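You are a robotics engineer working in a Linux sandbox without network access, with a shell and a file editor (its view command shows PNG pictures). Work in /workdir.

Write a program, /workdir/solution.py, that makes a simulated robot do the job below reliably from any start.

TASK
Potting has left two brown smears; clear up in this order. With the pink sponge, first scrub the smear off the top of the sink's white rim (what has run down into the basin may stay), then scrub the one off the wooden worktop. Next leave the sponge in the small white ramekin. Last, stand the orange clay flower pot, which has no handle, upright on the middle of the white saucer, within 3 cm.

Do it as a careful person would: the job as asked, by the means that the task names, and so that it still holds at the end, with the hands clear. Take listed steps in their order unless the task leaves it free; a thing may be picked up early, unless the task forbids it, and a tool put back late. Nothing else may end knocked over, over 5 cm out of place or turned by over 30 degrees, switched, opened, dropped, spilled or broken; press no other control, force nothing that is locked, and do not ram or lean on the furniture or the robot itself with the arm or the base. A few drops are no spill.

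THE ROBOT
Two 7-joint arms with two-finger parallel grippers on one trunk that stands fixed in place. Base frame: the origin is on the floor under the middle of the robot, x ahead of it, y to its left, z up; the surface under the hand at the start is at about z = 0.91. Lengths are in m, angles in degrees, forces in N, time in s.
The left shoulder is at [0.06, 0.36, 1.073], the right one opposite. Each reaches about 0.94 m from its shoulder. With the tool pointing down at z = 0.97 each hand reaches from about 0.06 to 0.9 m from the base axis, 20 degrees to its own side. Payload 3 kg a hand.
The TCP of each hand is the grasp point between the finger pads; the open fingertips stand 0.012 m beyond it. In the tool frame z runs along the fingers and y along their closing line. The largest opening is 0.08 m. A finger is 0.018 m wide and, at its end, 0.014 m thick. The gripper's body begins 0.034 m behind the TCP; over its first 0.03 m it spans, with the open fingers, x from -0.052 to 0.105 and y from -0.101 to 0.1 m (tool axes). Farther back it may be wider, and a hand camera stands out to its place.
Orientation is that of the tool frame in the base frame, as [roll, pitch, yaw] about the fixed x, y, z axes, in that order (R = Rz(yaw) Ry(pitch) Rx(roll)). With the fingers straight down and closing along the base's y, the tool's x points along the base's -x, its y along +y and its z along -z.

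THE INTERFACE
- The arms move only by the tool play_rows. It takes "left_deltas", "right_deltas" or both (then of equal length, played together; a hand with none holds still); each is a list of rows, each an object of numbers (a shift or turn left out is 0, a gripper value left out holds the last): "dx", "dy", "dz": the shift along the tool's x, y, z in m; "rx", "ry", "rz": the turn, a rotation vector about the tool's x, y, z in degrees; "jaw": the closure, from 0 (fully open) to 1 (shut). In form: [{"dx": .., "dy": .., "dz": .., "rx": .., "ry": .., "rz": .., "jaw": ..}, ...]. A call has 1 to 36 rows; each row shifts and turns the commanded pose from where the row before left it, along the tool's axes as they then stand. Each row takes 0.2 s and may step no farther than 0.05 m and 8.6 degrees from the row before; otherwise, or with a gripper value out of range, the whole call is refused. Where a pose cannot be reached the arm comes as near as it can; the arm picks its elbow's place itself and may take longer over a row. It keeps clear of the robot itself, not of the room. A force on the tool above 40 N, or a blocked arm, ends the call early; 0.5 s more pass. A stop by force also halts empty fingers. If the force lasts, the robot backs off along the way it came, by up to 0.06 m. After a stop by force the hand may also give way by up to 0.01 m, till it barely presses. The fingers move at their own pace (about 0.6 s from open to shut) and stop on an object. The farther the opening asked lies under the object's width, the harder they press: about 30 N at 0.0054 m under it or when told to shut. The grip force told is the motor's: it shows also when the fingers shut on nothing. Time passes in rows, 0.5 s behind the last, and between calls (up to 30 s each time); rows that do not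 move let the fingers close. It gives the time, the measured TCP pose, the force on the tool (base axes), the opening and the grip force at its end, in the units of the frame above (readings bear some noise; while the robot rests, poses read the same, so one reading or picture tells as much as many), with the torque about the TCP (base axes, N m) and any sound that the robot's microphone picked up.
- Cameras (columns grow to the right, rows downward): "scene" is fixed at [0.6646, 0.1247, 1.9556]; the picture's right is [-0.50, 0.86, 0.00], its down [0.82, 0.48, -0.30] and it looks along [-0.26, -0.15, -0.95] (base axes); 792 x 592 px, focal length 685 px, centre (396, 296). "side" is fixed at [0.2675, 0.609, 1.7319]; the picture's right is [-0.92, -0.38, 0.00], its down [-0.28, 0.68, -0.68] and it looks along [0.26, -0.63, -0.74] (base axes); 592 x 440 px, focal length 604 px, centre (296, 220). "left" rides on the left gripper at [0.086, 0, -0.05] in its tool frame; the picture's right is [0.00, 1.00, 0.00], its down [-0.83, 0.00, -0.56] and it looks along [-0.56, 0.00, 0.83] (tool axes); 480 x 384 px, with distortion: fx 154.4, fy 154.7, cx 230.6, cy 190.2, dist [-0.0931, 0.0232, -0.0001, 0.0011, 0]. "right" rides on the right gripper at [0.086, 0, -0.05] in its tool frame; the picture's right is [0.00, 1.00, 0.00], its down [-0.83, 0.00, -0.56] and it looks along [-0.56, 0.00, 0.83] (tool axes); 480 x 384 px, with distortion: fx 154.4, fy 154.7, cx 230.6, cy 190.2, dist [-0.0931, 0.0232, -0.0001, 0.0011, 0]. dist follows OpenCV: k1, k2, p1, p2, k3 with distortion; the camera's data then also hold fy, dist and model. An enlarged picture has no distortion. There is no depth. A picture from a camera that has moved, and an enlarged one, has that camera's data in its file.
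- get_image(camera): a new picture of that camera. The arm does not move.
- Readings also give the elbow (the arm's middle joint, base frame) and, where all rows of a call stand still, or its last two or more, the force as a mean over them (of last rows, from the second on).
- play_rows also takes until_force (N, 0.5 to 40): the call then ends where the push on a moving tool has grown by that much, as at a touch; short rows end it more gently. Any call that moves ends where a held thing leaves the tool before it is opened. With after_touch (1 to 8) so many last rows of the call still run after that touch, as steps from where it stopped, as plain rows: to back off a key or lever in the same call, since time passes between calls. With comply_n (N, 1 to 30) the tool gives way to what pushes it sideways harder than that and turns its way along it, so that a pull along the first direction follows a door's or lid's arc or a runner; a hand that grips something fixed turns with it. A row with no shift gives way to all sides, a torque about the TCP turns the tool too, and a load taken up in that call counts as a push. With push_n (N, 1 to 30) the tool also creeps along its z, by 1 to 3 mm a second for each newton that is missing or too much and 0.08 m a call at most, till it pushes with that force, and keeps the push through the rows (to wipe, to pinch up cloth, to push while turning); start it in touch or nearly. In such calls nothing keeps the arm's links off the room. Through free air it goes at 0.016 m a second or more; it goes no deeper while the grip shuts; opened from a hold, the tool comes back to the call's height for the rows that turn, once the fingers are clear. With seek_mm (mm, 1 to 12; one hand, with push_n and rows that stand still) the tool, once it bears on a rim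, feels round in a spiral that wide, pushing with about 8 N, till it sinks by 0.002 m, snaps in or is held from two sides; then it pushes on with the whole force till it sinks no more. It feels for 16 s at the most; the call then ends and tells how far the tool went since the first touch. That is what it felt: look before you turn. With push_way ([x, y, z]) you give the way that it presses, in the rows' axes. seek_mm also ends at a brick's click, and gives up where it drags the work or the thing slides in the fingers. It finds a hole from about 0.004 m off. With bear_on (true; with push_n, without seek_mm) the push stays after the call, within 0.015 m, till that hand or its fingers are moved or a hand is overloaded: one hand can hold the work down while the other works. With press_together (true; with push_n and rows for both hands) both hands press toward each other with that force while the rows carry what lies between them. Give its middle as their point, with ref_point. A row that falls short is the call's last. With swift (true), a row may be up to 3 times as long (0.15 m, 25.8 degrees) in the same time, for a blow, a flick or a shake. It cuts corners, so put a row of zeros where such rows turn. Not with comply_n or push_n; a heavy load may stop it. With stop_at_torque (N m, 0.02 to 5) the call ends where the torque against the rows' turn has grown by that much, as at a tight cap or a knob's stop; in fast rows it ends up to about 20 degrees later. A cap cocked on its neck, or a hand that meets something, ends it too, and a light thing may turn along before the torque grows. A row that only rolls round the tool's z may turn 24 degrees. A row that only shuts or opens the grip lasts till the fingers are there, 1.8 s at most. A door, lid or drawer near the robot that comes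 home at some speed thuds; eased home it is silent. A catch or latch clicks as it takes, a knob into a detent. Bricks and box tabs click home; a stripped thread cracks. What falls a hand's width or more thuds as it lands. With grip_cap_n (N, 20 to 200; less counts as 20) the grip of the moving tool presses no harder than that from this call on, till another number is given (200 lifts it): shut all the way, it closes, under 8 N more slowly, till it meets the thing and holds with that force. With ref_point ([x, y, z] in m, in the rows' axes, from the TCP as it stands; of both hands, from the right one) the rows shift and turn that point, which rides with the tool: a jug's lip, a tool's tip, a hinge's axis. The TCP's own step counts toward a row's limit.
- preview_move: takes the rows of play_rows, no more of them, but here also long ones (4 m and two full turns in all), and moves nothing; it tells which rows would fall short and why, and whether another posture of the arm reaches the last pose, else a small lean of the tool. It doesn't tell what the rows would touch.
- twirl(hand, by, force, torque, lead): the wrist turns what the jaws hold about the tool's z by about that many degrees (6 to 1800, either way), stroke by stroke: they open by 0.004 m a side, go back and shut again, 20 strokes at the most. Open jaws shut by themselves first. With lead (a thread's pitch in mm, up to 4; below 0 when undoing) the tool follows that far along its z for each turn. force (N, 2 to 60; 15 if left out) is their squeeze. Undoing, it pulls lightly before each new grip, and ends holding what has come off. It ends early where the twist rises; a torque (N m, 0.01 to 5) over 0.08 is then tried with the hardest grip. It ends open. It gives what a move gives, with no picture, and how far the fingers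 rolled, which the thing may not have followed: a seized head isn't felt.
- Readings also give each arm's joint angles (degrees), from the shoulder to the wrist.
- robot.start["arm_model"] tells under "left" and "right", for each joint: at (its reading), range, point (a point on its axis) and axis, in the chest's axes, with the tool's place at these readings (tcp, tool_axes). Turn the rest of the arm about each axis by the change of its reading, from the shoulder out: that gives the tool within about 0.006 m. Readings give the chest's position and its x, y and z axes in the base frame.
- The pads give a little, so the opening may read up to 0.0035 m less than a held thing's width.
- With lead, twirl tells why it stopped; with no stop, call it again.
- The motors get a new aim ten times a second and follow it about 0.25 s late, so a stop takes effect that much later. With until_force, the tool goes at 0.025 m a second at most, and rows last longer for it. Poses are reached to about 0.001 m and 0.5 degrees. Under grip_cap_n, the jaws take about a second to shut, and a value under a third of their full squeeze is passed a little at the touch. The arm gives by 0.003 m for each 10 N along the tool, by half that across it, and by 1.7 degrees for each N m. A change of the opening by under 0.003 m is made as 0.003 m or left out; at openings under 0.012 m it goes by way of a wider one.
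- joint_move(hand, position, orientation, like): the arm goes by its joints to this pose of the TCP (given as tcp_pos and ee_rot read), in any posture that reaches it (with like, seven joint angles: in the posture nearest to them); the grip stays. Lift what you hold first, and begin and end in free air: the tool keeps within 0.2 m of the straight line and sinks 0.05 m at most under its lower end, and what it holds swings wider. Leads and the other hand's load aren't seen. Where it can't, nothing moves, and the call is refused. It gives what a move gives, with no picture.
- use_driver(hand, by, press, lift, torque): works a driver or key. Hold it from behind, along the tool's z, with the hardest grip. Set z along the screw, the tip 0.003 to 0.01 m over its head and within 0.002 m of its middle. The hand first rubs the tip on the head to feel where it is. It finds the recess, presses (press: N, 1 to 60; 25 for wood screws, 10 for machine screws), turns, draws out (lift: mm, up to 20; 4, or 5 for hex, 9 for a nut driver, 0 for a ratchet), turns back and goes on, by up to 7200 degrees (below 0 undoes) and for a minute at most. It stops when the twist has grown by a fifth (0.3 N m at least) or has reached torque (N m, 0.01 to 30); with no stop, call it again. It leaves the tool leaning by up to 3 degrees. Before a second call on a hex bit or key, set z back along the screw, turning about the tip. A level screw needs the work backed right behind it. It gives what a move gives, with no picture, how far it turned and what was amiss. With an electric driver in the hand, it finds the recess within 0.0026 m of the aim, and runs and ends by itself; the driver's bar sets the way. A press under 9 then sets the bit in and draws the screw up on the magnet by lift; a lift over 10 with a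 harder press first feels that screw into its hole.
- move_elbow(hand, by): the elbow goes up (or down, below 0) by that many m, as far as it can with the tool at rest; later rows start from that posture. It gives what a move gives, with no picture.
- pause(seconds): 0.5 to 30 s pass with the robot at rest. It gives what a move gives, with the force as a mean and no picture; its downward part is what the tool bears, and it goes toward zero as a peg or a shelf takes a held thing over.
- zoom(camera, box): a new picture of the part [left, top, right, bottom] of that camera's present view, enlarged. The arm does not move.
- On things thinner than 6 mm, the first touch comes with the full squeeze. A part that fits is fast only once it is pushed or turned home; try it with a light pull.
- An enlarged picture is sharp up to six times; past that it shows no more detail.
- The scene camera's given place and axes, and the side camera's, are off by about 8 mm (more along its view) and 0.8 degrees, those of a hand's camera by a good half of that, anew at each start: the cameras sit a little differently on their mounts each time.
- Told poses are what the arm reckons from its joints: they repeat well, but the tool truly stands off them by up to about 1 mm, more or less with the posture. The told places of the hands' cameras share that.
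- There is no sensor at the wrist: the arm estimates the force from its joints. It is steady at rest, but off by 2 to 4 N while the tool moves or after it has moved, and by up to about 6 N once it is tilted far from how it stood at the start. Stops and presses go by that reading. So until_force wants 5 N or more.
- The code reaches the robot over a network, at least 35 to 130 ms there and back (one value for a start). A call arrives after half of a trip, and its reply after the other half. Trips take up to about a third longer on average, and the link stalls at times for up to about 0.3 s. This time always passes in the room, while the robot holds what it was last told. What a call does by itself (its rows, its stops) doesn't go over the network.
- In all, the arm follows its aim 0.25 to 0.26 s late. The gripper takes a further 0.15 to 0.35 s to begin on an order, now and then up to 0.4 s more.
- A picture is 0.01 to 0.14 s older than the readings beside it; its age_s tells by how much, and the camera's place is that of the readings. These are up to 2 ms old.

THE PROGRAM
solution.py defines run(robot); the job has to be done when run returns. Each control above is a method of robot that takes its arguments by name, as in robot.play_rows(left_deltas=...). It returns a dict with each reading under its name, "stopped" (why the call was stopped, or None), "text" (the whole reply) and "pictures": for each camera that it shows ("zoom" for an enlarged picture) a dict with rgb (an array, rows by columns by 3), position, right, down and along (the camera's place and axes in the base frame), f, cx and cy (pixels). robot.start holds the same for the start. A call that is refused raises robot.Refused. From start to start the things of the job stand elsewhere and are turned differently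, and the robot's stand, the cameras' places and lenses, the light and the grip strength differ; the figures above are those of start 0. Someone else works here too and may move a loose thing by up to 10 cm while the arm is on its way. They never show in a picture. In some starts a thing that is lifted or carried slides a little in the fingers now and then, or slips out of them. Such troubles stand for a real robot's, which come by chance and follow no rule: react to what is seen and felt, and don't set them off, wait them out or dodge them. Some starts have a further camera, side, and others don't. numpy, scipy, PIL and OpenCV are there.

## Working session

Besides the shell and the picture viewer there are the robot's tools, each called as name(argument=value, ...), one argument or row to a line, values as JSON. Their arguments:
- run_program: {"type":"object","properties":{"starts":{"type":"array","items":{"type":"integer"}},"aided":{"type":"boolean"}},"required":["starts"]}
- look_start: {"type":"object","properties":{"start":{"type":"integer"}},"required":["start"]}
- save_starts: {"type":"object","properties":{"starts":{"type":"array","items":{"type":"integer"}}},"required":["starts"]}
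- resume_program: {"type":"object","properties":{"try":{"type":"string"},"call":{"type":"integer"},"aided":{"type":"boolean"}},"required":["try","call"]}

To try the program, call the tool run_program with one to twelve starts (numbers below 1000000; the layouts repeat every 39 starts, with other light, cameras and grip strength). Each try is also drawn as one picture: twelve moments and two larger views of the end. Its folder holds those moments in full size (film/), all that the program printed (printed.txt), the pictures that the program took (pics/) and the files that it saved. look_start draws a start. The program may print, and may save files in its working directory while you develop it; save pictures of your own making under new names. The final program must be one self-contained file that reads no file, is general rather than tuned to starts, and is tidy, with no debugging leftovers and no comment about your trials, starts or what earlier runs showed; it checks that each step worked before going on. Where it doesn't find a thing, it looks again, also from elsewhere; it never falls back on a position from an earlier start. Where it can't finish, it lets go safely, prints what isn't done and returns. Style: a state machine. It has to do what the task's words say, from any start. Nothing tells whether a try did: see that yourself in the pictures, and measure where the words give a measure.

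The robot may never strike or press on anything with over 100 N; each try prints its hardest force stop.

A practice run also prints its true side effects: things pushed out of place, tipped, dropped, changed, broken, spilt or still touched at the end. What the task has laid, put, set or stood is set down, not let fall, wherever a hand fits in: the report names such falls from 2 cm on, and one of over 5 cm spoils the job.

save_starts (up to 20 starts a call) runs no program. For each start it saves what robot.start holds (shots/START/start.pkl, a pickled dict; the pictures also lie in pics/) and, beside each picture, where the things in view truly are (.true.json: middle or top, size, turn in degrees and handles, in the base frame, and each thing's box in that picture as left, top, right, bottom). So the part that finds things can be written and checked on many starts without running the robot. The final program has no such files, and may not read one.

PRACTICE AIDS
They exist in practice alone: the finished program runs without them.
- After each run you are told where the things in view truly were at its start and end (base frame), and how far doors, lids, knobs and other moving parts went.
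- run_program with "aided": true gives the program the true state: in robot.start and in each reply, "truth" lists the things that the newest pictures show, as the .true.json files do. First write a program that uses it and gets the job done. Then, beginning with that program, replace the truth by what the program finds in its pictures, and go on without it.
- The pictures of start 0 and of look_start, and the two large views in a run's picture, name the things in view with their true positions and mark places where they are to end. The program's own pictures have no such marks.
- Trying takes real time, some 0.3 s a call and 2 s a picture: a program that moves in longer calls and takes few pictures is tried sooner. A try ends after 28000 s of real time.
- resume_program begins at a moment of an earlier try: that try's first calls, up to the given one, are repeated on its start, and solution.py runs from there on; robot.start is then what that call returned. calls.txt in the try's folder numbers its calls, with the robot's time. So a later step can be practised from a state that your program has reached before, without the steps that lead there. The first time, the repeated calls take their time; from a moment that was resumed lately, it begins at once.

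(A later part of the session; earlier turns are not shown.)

```bash
cd /workdir && cat dev/src/b_view.py dev/src/b_zcal.py dev/src/c_round.py
```

```text
# ---------------------------------------------------------------- pictures

class View:
    """One picture of the hand camera: its geometry and what colour each pixel has."""

    def __init__(self, picture, opening):
        self.log = np.log(cv2.GaussianBlur(np.asarray(picture["rgb"], np.float32), (0, 0), 0.6) + 8)
        self.chroma = self.log[..., :2] - self.log[..., 1:]
        self.told_position = np.array(picture["position"], float)
        self.told_axes = np.array([picture[key] for key in ("right", "down", "along")], float)
        self.focal = np.array([picture["f"], picture.get("fy", picture["f"])])
        self.centre = np.array([picture["cx"], picture["cy"]])
        self.distortion = np.array(picture.get("dist", np.zeros(5)), float)
        self.opening = opening
        self.remount(np.zeros(6))

    def remount(self, mount):
        """Apply the mount's error: a rotation vector and a shift, both in the camera's axes."""
        self.axes = Rotation.from_rotvec(mount[:3]).as_matrix() @ self.told_axes
        self.position = self.told_position + mount[3:] @ self.told_axes

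    def interpret(self, mount, wood):
        """Sort the pixels by their tint against the wood's, and mask the hand out."""
        self.remount(mount)
        self.red, self.yellow = np.moveaxis(self.chroma - wood, -1, 0)
        self.warmth = self.red - 0.55 * self.yellow
        woody = (np.abs(self.red) < 0.1) & (np.abs(self.yellow) < 0.15)
        self.light = self.log[..., 0] - np.median(self.log[..., 0][woody] if woody.any() else self.log[..., 0])
        self.colours = {
            "pink": (self.warmth > 0.4) & (self.yellow < -0.42),
            "clay": (self.warmth > 0.15) & (self.yellow > -0.2),
            "white": (self.red < -0.13) & (self.yellow < -0.2) & (self.light > -0.75),
            "wood": (np.abs(self.warmth) < 0.11) & (self.light > -0.9) & (self.yellow > -0.3),
        }
        self.open = self.beside_hand()
        return self

    def beside_hand(self):
        hand = np.zeros(self.log.shape[:2], np.uint8)
        along = np.array([-0.56, 0.0, 0.83])
        in_tool = np.array([[0.0, 1.0, 0.0], [-along[2], 0.0, along[0]], along])
        for box in finger_boxes(self.opening):
            points = self.told_position + (corners(*box) - CAMERA) @ in_tool.T @ self.told_axes
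            cv2.fillConvexPoly(hand, cv2.convexHull(self.pixels(points).astype(np.int32)), 1)
        hand[int(self.centre[1] + 0.8 * self.focal[1]):] = 1
        hand[0], hand[:, 0], hand[:, -1] = 1, 1, 1
        return cv2.dilate(hand, np.ones((9, 9), np.uint8)) == 0

    def slopes(self, points):
        """Where points lie in the ideal, undistorted picture of focal length 1."""
        seen = (points - self.position) @ self.axes.T
        return np.clip(seen[..., :2] / np.maximum(seen[..., 2:], 1e-4), -9, 9)

    def pixels(self, points):
        x, y = np.moveaxis(self.slopes(points), -1, 0)
        k1, k2, p1, p2, k3 = self.distortion
        r2 = x * x + y * y
        radial = 1 + r2 * (k1 + r2 * (k2 + r2 * k3))
        bent = np.stack([x * radial + 2 * p1 * x * y + p2 * (r2 + 2 * x * x),
                         y * radial + 2 * p2 * x * y + p1 * (r2 + 2 * y * y)], -1)
        return self.centre + self.focal * bent

    def undistort(self, pixels):
        lens = np.array([[self.focal[0], 0, self.centre[0]], [0, self.focal[1], self.centre[1]], [0, 0, 1]])
        until = (cv2.TERM_CRITERIA_COUNT, 30, 0)
        pixels = np.asarray(pixels, float).reshape(-1, 1, 2)
        return cv2.undistortPointsIter(pixels, lens, self.distortion, None, None, until)[:, 0]

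    def on_plane(self, slopes, z):
        """Where the rays with these slopes meet the level plane at height z."""
        rays = at_height(slopes, 1.0) @ self.axes
        return self.position[:2] + rays[..., :2] * (z - self.position[2]) / np.minimum(rays[..., 2:], -1e-3)

    def sample(self, points, *layers):
        """The layers' values at a 2-D array of points; 0 outside the picture."""
        where = self.pixels(points).astype(np.float32)
        return [cv2.remap(np.asarray(layer, np.float32), where, None, cv2.INTER_LINEAR) for layer in layers]

    def clear_of(self, *colours):
        """The pixels that show neither the hand nor anything of these colours."""
        hidden = np.zeros(self.open.shape, np.uint8)
        for colour in colours:
            hidden |= cv2.morphologyEx(self.colours[colour].astype(np.uint8), cv2.MORPH_OPEN, np.ones((3, 3), np.uint8))
        return self.open & (cv2.dilate(hidden, np.ones((7, 7), np.uint8)) == 0)


def wood_tint(views):
    """The commonest warm tint in these views, which is the worktop's."""
    tints = np.concatenate([view.chroma[::3, ::3].reshape(-1, 2) for view in views])
    tints = tints[(tints[:, 0] > 0.12) & (tints[:, 1] > 0.2)]
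    tint = np.median(tints, axis=0)
    for reach in (0.15, 0.1, 0.1):
        tint = np.median(tints[np.linalg.norm(tints - tint, axis=1) < reach], axis=0)
    return tint


# ---------------------------------------------------------------- the camera's mount

def grain(view, grid):
    """The worktop's grain as seen from straight above, and where the view shows it."""
    flat = view.open & ~view.colours["white"] & (view.warmth < 0.22) & (view.light > -1.3)
    seen, shade = view.sample(grid.at(WORKTOP), flat, view.log[..., 1])
    seen = cv2.erode((seen > 0.99).astype(np.float32), grid.disc(0.012))
    fine, coarse = (cv2.GaussianBlur(shade * seen, (0, 0), size) / (cv2.GaussianBlur(seen, (0, 0), size) + 1e-3)
                    for size in (0.0015 / grid.cell, 0.006 / grid.cell))
    return np.tanh((fine - coarse) / 0.03) * seen, seen


def matching_patches(first, second, grid, search):
    """Patches of grain that two views share: their place in each, and how firmly they fix it."""
    half, reach = int(0.03 / grid.cell), int(search / grid.cell)
    margin = half + reach
    for row, column in itertools.product(*(range(margin, size - margin, half) for size in grid.x.shape)):
        patch = np.s_[row - half:row + half + 1, column - half:column + half + 1]
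        if np.mean(first[1][patch] * second[1][patch]) < 0.6:
            continue
        window = second[0][row - margin:row + margin + 1, column - margin:column + margin + 1]
        likeness = cv2.matchTemplate(window, first[0][patch], cv2.TM_CCORR_NORMED)
        i, j = np.unravel_index(np.argmax(likeness), likeness.shape)
        if likeness[i, j] < 0.55 or not (0 < i < 2 * reach and 0 < j < 2 * reach):
            continue
        peak = likeness[i - 1:i + 2, j - 1:j + 2]
        twist = (peak[0, 2] + peak[2, 0] - peak[0, 0] - peak[2, 2]) / 4
        bend = np.array([[-np.diff(peak[:, 1], 2)[0], twist], [twist, -np.diff(peak[1], 2)[0]]])
        if np.linalg.eigvalsh(bend)[0] > 1e-3:
            shift = np.linalg.solve(bend, [(peak[2, 1] - peak[0, 1]) / 2, (peak[1, 2] - peak[1, 0]) / 2])
            here = grid.xy[row, column]
            yield here, here + (shift + (i - reach, j - reach)) * grid.cell, np.linalg.cholesky(bend)


def calibrate(views):
    """The mount's error that makes the worktop's grain coincide in all views."""
    grid = Grid((0.15, -0.5), (0.95, 0.15), 0.002)
    spread_of_mount = np.array([0.01] * 3 + [0.005] * 3)
    mount = np.zeros(6)
    for search, tolerance in ((0.03, 0.6), (0.008, 0.2)):
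        grains = [grain(view, grid) for view in views]
        pairs = []
        for a, b in itertools.combinations(range(len(views)), 2):
            found = list(matching_patches(grains[a], grains[b], grid, search))
            if found:
                in_a, in_b, firmness = map(np.array, zip(*found))
                pairs.append((views[a], views[a].slopes(at_height(in_a, WORKTOP)),
                              views[b], views[b].slopes(at_height(in_b, WORKTOP)), firmness))

        def misfit(guess):
            for view in views:
                view.remount(guess)
            gaps = [1000 * np.einsum("ni,nij->nj", a.on_plane(in_a, WORKTOP) - b.on_plane(in_b, WORKTOP), firmness)
                    for a, in_a, b, in_b, firmness in pairs]
            return np.concatenate([gap.ravel() for gap in gaps] + [0.3 * tolerance * guess / spread_of_mount])

        for loss in ("soft_l1", "cauchy"):
            mount = least_squares(misfit, mount, loss=loss, f_scale=tolerance, x_scale=spread_of_mount).x
    if np.sum(np.abs(misfit(mount)) < 2 * tolerance) < 300:
        raise NotFound("grain of the worktop")
    return mount


# ---------------------------------------------------------------- finding the round things

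def unhidden(view, kind):
    return view.clear_of("pink") if kind.colour == "clay" else view.clear_of("pink", "clay")


def round_scores(views, kind, grid, base=WORKTOP):
    """For each cell, how much the views look as if the thing stood there (0 to 1)."""
    spokes = heading(np.arange(0, 360, 10.0))
    total, weight = 0.0, 0.0
    for view in views:
        seen, shade, colour = view.sample(grid.at(base + kind.height), unhidden(view, kind),
                                          view.log @ kind.contrast, view.colours[kind.colour])
        seen = cv2.erode(seen, np.ones((3, 3)))
        slope = np.stack(np.gradient(cv2.GaussianBlur(shade, (0, 0), 0.0015 / grid.cell), grid.cell), -1)
        slope *= (seen / np.sqrt(np.sum(slope ** 2, -1) + 12 ** 2))[..., None]
        step = cover = 0.0
        for spoke in spokes:
            outward = np.maximum(slope @ spoke, 0) ** 2
            step = step + shifted(outward, spoke * kind.edge / grid.cell)
            cover = cover + shifted(seen, spoke * kind.edge / grid.cell)
        disc = grid.disc(2 * kind.edge).astype(np.float32)
        filled, shown = (cv2.filter2D(layer, -1, disc / disc.sum()) for layer in (colour * seen, seen))
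        total = total + step * filled / np.maximum(shown, 0.03)
        weight = weight + cover
    return total / np.maximum(weight, 0.3 * len(spokes) * len(views))


def shifted(layer, cells):
    """The layer as it is that many cells farther on."""
    shift = np.float32([[1, 0, -cells[1]], [0, 1, -cells[0]]])
    return cv2.warpAffine(layer.astype(np.float32), shift, layer.shape[::-1])


def lip_points(view, kind, centre, reach, base=WORKTOP):
    """Points of the step round the lip, within `reach` of where a thing at `centre` would show it."""
    offsets = np.linspace(-reach - 0.002, reach + 0.002, 41)
    spokes = heading(np.arange(0, 360, 4.0))
    points = at_height(centre + spokes[:, None] * (kind.edge + offsets)[:, None], base + kind.height)
    seen, shade = view.sample(points, unhidden(view, kind), view.log @ kind.contrast)
    pitch = offsets[1] - offsets[0]
    step = ndimage.gaussian_filter(shade, (0.7, 0.0007 / pitch), order=(0, 1), mode=("wrap", "nearest")) / pitch
    best = np.argmax(step * np.exp(-0.5 * (offsets / reach) ** 2), axis=1)
    for _ in range(6):
        best = np.clip(best, 1, len(offsets) - 2)
        near = np.take_along_axis(step, best[:, None] + [-1, 0, 1], 1)
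        best = best + np.argmax(near, axis=1) - 1
    bend = near[:, 0] - 2 * near[:, 1] + near[:, 2]
    good = (seen.min(axis=1) > 0.9) & (near[:, 1] > 15) & (np.argmax(near, axis=1) == 1) & (bend < 0)
    radii = kind.edge + offsets[best[good]] + 0.5 * pitch * (near[good, 0] - near[good, 2]) / bend[good]
    return centre + spokes[good] * radii[:, None]


def fit_round(views, kind, centre, base=WORKTOP):
    """The middle of the lip's circle, and the share of that circle which the views bear out."""
    for reach in (0.005, 0.003):
        points = np.concatenate([lip_points(view, kind, centre, reach, base) for view in views])
        if len(points) < 12:
            return centre, 0.0
        fit = least_squares(lambda c: 1000 * (np.linalg.norm(points - c, axis=1) - kind.edge), centre,
                            loss="cauchy", f_scale=1.0, x_scale=0.001)
        centre = fit.x
    arms = (points - centre)[np.abs(fit.fun) < 2.0]
    return centre, len(set(np.degrees(np.arctan2(arms[:, 1], arms[:, 0])) // 6)) / 60
```

```bash
cd /workdir && cat dev/src/d_sponge.py dev/src/e_room.py
```

```text
# ---------------------------------------------------------------- fitting shapes to outlines

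# `size` is the length, width and height as the sponge lies; `yaw` is the direction of its length.
Sponge = namedtuple("Sponge", "centre yaw size misfit")
Outline = namedtuple("Outline", "view slopes extents unhidden")
AROUND = heading(np.arange(0, 360, 7.5))


def outline(view, colour):
    """The largest patch of a colour: how far it extends each way, and whether it truly ends there."""
    mask = (view.colours[colour] & view.open).astype(np.uint8)
    for operation in (cv2.MORPH_CLOSE, cv2.MORPH_OPEN):
        mask = cv2.morphologyEx(mask, operation, np.ones((3, 3), np.uint8))
    contour = max(cv2.findContours(mask, cv2.RETR_EXTERNAL, cv2.CHAIN_APPROX_NONE)[0], key=cv2.contourArea, default=None)
    if contour is None or cv2.contourArea(contour) < 40:
        return None
    pixels = contour[:, 0]
    inner = cv2.erode(view.open.astype(np.uint8), np.ones((5, 5), np.uint8))[pixels[:, 1], pixels[:, 0]] > 0
    slopes = view.undistort(pixels)
    reach = slopes @ AROUND.T
    return Outline(view, slopes, reach.max(axis=0), inner[reach.argmax(axis=0)])


def outline_gaps(outlines, points):
    """How far (mm) the hull of the points stands out over the outlines, each way in each view."""
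    return np.concatenate([((found.view.slopes(points) @ AROUND.T).max(axis=0) - found.extents)[found.unhidden]
                           * 1000 * ((points.mean(axis=0) - found.view.position) @ found.view.axes[2])
                           for found in outlines])


def sponge_points(centre, yaw, size):
    """Points whose hull is the sponge, a box with rounded edges."""
    half = size / 2 + 0.0005
    box = np.concatenate([corners(bevel - half, half - bevel) for bevel in 0.002 * (1 - np.eye(3))])
    return centre + Rotation.from_euler("z", yaw, degrees=True).apply(box)


def fit_sponge(views, floors_near):
    """The pose in which the sponge, resting on one of its faces, best fills its outline in the views."""
    outlines = [found for view in views if (found := outline(view, "pink")) and found.unhidden.mean() > 0.4]
    if not outlines:
        return None
    best = max(outlines, key=lambda found: found.unhidden.mean() * len(found.slopes))
    fits = []
    for floor, order in itertools.product((WORKTOP, RIM, WORKTOP + RAMEKIN.height, BASIN), ([0, 1, 2], [0, 2, 1], [1, 2, 0])):
        size = SPONGE[order]
        z = floor + size[2] / 2
        start = best.view.on_plane(best.slopes, z).mean(axis=0)
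        if not np.any(np.abs(floors_near(start) - floor) < 0.002):
            continue

        def gaps(guess):
            return outline_gaps(outlines, sponge_points(at_height(guess, z), guess[2], size))

        yaw = min(range(0, 180, 15), key=lambda turn: np.std(gaps([*start, turn])))
        fit = least_squares(gaps, [*start, yaw], loss="soft_l1", f_scale=0.7, x_scale=[0.001, 0.001, 1])
        fits.append(Sponge(at_height(fit.x, z), fit.x[2], size, np.mean(np.abs(fit.fun))))
    return min(fits, key=lambda fit: fit.misfit, default=None)


def pot_points(foot, tilt=(0.0, 0.0)):
    """Points on the pot, given the middle of its foot and its tilt as a level rotation vector."""
    rings = [at_height(AROUND[::2] * np.interp(z, (0, POT.height), (POT_FOOT, POT.radius)), z)
             for z in (0, POT.height / 2, POT.height)]
    return foot + Rotation.from_rotvec([*tilt, 0]).apply(np.concatenate(rings))


def fit_pot(view, foot):
    """The pot's foot and tilt, from its outline in a close view; None if it is not near `foot`."""
    found = outline(view, "clay")
    if found is None or found.unhidden.mean() < 0.4:
        return None
    slack = np.array([0.004] * 3 + [0.1] * 2)
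    fit = least_squares(lambda off: np.concatenate([outline_gaps([found], pot_points(foot + off[:3], off[3:])), off / slack]),
                        np.zeros(5), loss="soft_l1", f_scale=0.7, x_scale=slack)
    return (foot + fit.x[:3], fit.x[3:], np.median(np.abs(fit.fun[:-5])))


# ---------------------------------------------------------------- the room

def layers(views, points, values, usable=lambda view: view.open):
    """What each view shows at the points, stacked; NaN where it does not see them."""
    stack = []
    for view in views:
        seen, value = view.sample(points, usable(view), values(view))
        stack.append(np.where(seen > 0.99, value, np.nan))
    return np.array(stack)


def median_of(stack, least=1, upper=False):
    """The lower or upper median over the views that see a point; 0 where fewer than `least` do."""
    count = np.sum(np.isfinite(stack), axis=0)
    middle = np.take_along_axis(np.sort(stack, axis=0), np.maximum(count - 1 + upper, 0)[None] // 2, 0)[0]
    return np.where(count >= least, middle, 0.0)


class Room:
    """The worktop, the sink on its left and all that stands there, as a map of heights."""

    LEDGE = 0.14  # the sink's back ledge, which bears the plug and the taps
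    TALL = 1.6

    def __init__(self, views):
        self.grid = Grid((0.1, -0.65), (1.1, 0.6), 0.003)
        self.things = {}
        self.trace_edges(views)
        along, across = self.measure(self.grid.xy)
        self.worktop = (along > self.front) & (along < self.back) & (across < 0)
        self.built = np.where(self.worktop, WORKTOP, 0.0)
        self.built[(along > self.front - 0.03) & (across >= 0)] = RIM
        self.built[(along > self.front + 0.01) & (across > RIM_WIDTH)] = BASIN
        self.built[(along > self.back - self.LEDGE) & (across > RIM_WIDTH)] = RIM + 0.05
        self.built[(along > self.back - 1.5 * self.LEDGE) & (across > 0.2) | (along >= self.back)] = self.TALL
        self.clutter = np.zeros_like(self.built)

    def trace_edges(self, views):
        """Find the rim's outer edge, and the worktop's front and back."""
        grid = self.grid
        wood = layers(views, grid.at(WORKTOP), lambda view: view.colours["wood"] & (view.yellow > -0.17))
        wood = largest_patch(grid.opened(median_of(wood, 2) > 0.5, 0.018))
        white = median_of(layers(views, grid.at(RIM), lambda view: view.colours["white"])) > 0.5
        plain = median_of(layers(views, grid.at(WORKTOP), lambda view: view.colours["wood"]), upper=True) > 0.5
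        last_wood = np.where(largest_patch(grid.opened(plain, 0.012)), grid.y, -np.inf).max(axis=1)
        first_white = np.where(white & (grid.y > last_wood[:, None] - 0.005), grid.y, np.inf).min(axis=1)
        rows = wood.any(axis=1) & (first_white < last_wood + 0.03)
        if rows.sum() * grid.cell < 0.25:
            raise NotFound("rim of the sink")
        x, y = grid.x[rows, 0], first_white[rows]
        line = least_squares(lambda p: p[0] + p[1] * (x - x.mean()) - y, [np.median(y), 0.0],
                             loss="cauchy", f_scale=0.0015).x
        self.origin = np.array([x.mean(), line[0]])
        self.yaw = np.degrees(np.arctan(line[1]))
        self.axes = heading([self.yaw, self.yaw + 90])
        along, across = self.measure(grid.xy)
        strip = wood & (across > -0.25) & (across < -0.02)
        columns = strip.any(axis=0)
        self.front = np.percentile(np.where(strip, along, np.inf).min(axis=0)[columns], 30)
        self.back = np.percentile(np.where(strip, along, -np.inf).max(axis=0)[columns], 70)

    def measure(self, xy):
        """How far points lie along the rim, and across it from its outer edge toward the basin."""
        return np.moveaxis((np.asarray(xy)[..., :2] - self.origin) @ self.axes.T, -1, 0)

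    def place(self, along, across):
        return self.origin + np.stack(np.broadcast_arrays(along, across), -1) @ self.axes

    def base(self, kind, centre):
        """The height that a round thing at `centre` stands on."""
        on_saucer = kind is POT and SAUCER in self.things and distance(centre, self.things[SAUCER]) < SAUCER.radius
        return WORKTOP + on_saucer * FLOOR_THICKNESS

    def floors_near(self, xy):
        return np.unique(self.heights(clutter=False)[self.grid.distance(xy) < 0.02])

    def sight(self, kind, views, near=None):
        """Where the views show a round thing, searching round `near` or everywhere; None if nowhere."""
        grid = self.grid if near is None else Grid.around(near, 0.18, 0.002)
        base = WORKTOP if near is None else self.base(kind, near)
        cells = self.grid.index(grid.xy)
        possible = self.worktop[cells] & (self.clutter[cells] < WORKTOP + 0.05) & (self.measure(grid.xy)[1] < -0.02)
        for other, centre in self.things.items():
            if other is not kind and other.colour == kind.colour:
                possible &= grid.distance(centre) > other.radius
        scores = round_scores(views, kind, grid, base) * possible
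        best = np.unravel_index(np.argmax(scores), scores.shape)
        if scores[best] < 0.5:
            return None
        centre, share = fit_round(views, kind, grid.xy[best], self.base(kind, grid.xy[best]))
        return centre if share > 0.25 else None

    def carve(self, views, flat):
        """Map the things that are no part of the job: they reach up to where a view sees wood past them."""
        solid = self.worktop & ~flat & (self.measure(self.grid.xy)[0] < self.back - 0.015)
        for kind, centre in self.things.items():
            solid &= self.grid.distance(centre) > kind.radius + 0.015
        bare = [cv2.erode((view.colours["wood"] & view.open).astype(np.uint8), np.ones((2, 2), np.uint8)) for view in views]
        clutter = np.zeros(solid.shape, np.float32)
        for z in np.arange(WORKTOP, WORKTOP + 0.26, 0.015):
            for view, wood in zip(views, bare):
                solid &= view.sample(self.grid.at(z), wood)[0] < 0.5
            solid = self.grid.opened(solid, 0.012)
            clutter[solid] = z + 0.015
        self.clutter = cv2.dilate(clutter, self.grid.disc(0.03))

    def heights(self, without=(), clutter=True):
        heights = np.maximum(self.built, self.clutter * clutter)
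        for kind, centre in self.things.items():
            if kind not in without:
                covered = self.grid.distance(centre) < kind.radius
                heights[covered] = np.maximum(heights[covered], self.base(kind, centre) + kind.height)
        return heights.astype(np.float32)

    # ------------------------------------------------------------ smears

    def in_sight(self, view, points):
        """Whether no round thing stands between the camera and the points."""
        free = np.ones(points.shape[:-1], bool)
        for kind, centre in self.things.items():
            for share in (0.0, 0.33, 0.67, 1.0):
                rise = (WORKTOP + share * kind.height - points[..., 2:]) / (view.position[2] - points[..., 2:])
                free &= distance(points + np.maximum(rise, 0) * (view.position - points), centre) > kind.radius + 0.005
        return free

    def stain(self, views, points):
        """How much browner than the surface at large each view shows the points; NaN where they are hidden."""
        stack = layers(views, points, lambda view: (view.red + view.yellow) / 2, lambda view: view.clear_of("pink"))
        for view, layer in zip(views, stack):
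            layer[~self.in_sight(view, points)] = np.nan
        return stack

    def worktop_smear(self, views):
        """The points of the largest flat brown patch on the worktop."""
        points = self.grid.at(WORKTOP)
        brown = (median_of(self.stain(views, points), 2, upper=True) > 0.16) & self.worktop
        brown &= median_of(layers(views, points, lambda view: view.yellow - 0.55 * view.red), 2, upper=True) > 0
        brown &= self.measure(points)[1] < -0.01
        return self.grid.xy[largest_patch(self.grid.opened(brown, 0.012))]

    def worktop_rest(self, views, smear):
        """The brown points in and round a smear's place, and the share of that place which was seen."""
        grid = Grid(smear.min(axis=0) - 0.045, smear.max(axis=0) + 0.045, 0.001)
        cells = self.grid.index(grid.xy)
        along, across = self.measure(grid.xy)
        stack = self.stain(views, grid.at(WORKTOP))
        stack[:, (along < self.front + 0.006) | (across > -0.008) | (self.clutter[cells] > 0)] = np.nan
        for layer in stack:
            if np.isfinite(layer).any():
                layer -= np.nanmedian(layer)
        seen = np.isfinite(stack).any(axis=0)[grid.index(smear)].mean()
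        self.dbg = median_of(stack)
        return grid.xy[grid.opened(median_of(stack) > 0.1, 0.002)], seen

    def rim_smear(self, views, start, end, least):
        """The places along the rim where its top is browner than bare by `least`, and the share seen."""
        along = np.arange(start, end, 0.001)
        stack = self.stain(views, at_height(self.place(along[:, None], np.arange(0.004, RIM_WIDTH - 0.003, 0.001)), RIM))
        for layer in stack:
            if np.isfinite(layer).any():
                layer -= np.nanpercentile(layer, 20)
        brown = ndimage.binary_opening(median_of(stack) > least, np.ones((3, 3)))
        self.dbg = median_of(stack)
        return along[brown.any(axis=1)], np.isfinite(stack).any(axis=0).mean()

    # ------------------------------------------------------------ keeping clear

    def lowest(self, poses, body, heights, margin):
        """For each pose, the lowest TCP height that keeps the body's points `margin` off the heights."""
        heights = cv2.dilate(heights, self.grid.disc(2 * margin))
        points = body @ np.swapaxes(tool_axes(poses), -1, -2)
        under = heights[self.grid.index(points[..., :2] + poses[..., None, :2])]
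        return np.max(under - points[..., 2], axis=-1) + 0.8 * margin

    def clearance(self, poses, body, floor, without=()):
        """How far the body stays from all that is higher than `floor`, up to 24 mm; negative if it collides."""
        heights = self.heights(without)
        heights[heights < floor + 0.002] = 0
        clearance = np.full(poses.shape[:-1], -0.02)
        for margin in (0, 0.003, 0.006, 0.009, 0.012, 0.018, 0.024):
            clearance[self.lowest(poses, body, heights, margin) <= poses[..., 2]] = margin
        return clearance

    def route(self, start, goal, body, margin, stay_low, without=()):
        """Poses from above `start` to above `goal` that keep clear; with `stay_low`, rather round things than over."""
        vias = [(start[:2] + goal[:2]) / 2]
        if stay_low:
            lattice = self.grid.xy[::10, ::10][self.worktop[::10, ::10]]
            vias += list(lattice[distance(lattice, start) + distance(lattice, goal) < distance(start, goal) + 0.14])
        count = int((distance(start, goal) + 0.002 * np.abs(goal - start)[3:].max()) / 0.012) + 4
        shares = np.linspace(0, 1, count)
        paths = np.array([np.linspace(start, goal, count)] * len(vias))
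        for path, via in zip(paths, vias):
            legs = np.cumsum([0, distance(start, via) + 1e-6, distance(via, goal) + 1e-6])
            for axis in (0, 1):
                path[:, axis] = np.interp(shares * legs[-1], legs, (start[axis], via[axis], goal[axis]))
        apart = np.maximum(np.abs(shares - shares[:, None]) * (count - 1) - 1, 0) * 0.015
        for room_to_spare in (margin, margin / 2, 0.003):
            needed = self.lowest(paths, body, self.heights(without), room_to_spare)
            heights = np.maximum(paths[..., 2], np.max(needed[:, None, :] - apart, axis=-1))
            lengths = distance(paths[:, 1:], paths[:, :-1]).sum(axis=1)
            best = np.argmin(lengths + 4 * heights.max(axis=1) + 4 * heights.mean(axis=1))
            if heights[best].max() < max(1.25, start[2], goal[2]) + 0.01:
                paths[best, :, 2] = heights[best]
                return paths[best]
        raise Setback("no free way for the hand")

    def free_spot(self, near, keep_off):
        """A bare place on the worktop near `near`, away from edges, things and the points `keep_off`."""
        bare = np.abs(self.heights() - WORKTOP) < 0.002
        bare[self.grid.index(keep_off)] = False
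        space = ndimage.distance_transform_edt(bare) * self.grid.cell
        worth = np.minimum(space, 0.075) - 0.12 * self.grid.distance(near) - (self.grid.distance(SHOULDER) > 0.7)
        return self.grid.xy[np.unravel_index(np.argmax(worth), worth.shape)]
```

```bash
cd /workdir && cat dev/src/f_arm.py
```

```text
# ---------------------------------------------------------------- the arm

class Arm:
    """One arm, moved through poses given in the base frame."""

    ROWS_PER_CALL = 36
    TURN_PER_ROW = 7.5

    def __init__(self, robot, side):
        self.robot, self.side, self.reply = robot, side, robot.start

    def read(self, name):
        return np.array(self.reply[f"{self.side}_{name}"], float)

    @property
    def axes(self):
        return Rotation.from_euler("xyz", self.read("ee_rot"), degrees=True).as_matrix()

    @property
    def pose(self):
        axes, position = self.axes, self.read("tcp_pos")
        yaw = (np.degrees(np.arctan2(-axes[0, 1], axes[1, 1])) + 150) % 360 - 150
        return pose(position, position[2], yaw, np.degrees(np.arctan2(axes[:2, 2] @ heading(yaw), -axes[2, 2])))

    @property
    def opening(self):
        return float(self.read("opening"))

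    def to_base(self, points):
        return self.read("tcp_pos") + points @ self.axes.T

    def to_tool(self, points):
        return (points - self.read("tcp_pos")) @ self.axes

    def play(self, rows, **options):
        """Play the rows; returns why they were stopped, or None."""
        for first in range(0, len(rows), self.ROWS_PER_CALL):
            self.reply = self.robot.play_rows(**{f"{self.side}_deltas": rows[first:first + self.ROWS_PER_CALL]}, **options)
            if self.reply["stopped"]:
                return self.reply["stopped"]
        return None

    def move(self, waypoints, step, **options):
        """Go straight from waypoint to waypoint, by at most `step` in each row."""
        rows, last, axes = [], self.pose, self.axes
        for goal in waypoints:
            count = max(np.linalg.norm((goal - last)[:3]) / step, np.linalg.norm((goal - last)[3:]) / self.TURN_PER_ROW)
            for between in np.linspace(last, goal, int(count) + 2)[1:]:
                turn = Rotation.from_matrix(axes.T @ tool_axes(between)).as_rotvec(degrees=True)
                shift = (between - last)[:3] @ axes
                rows.append(dict(zip(("dx", "dy", "dz", "rx", "ry", "rz"), map(float, (*shift, *turn)))))
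                last, axes = between, tool_axes(between)
        return self.play(rows, **options)

    def set_opening(self, opening, rows=1):
        """Bring the fingers to this opening, over so many rows."""
        closures = np.clip(1 - np.linspace(self.opening, opening, rows + 1)[1:] / FULL_OPENING, 0, 1)
        if self.play([{"jaw": float(closure)} for closure in closures] + [{}, {}]):
            self.play([{"jaw": float(closures[-1])}, {}, {}])
```

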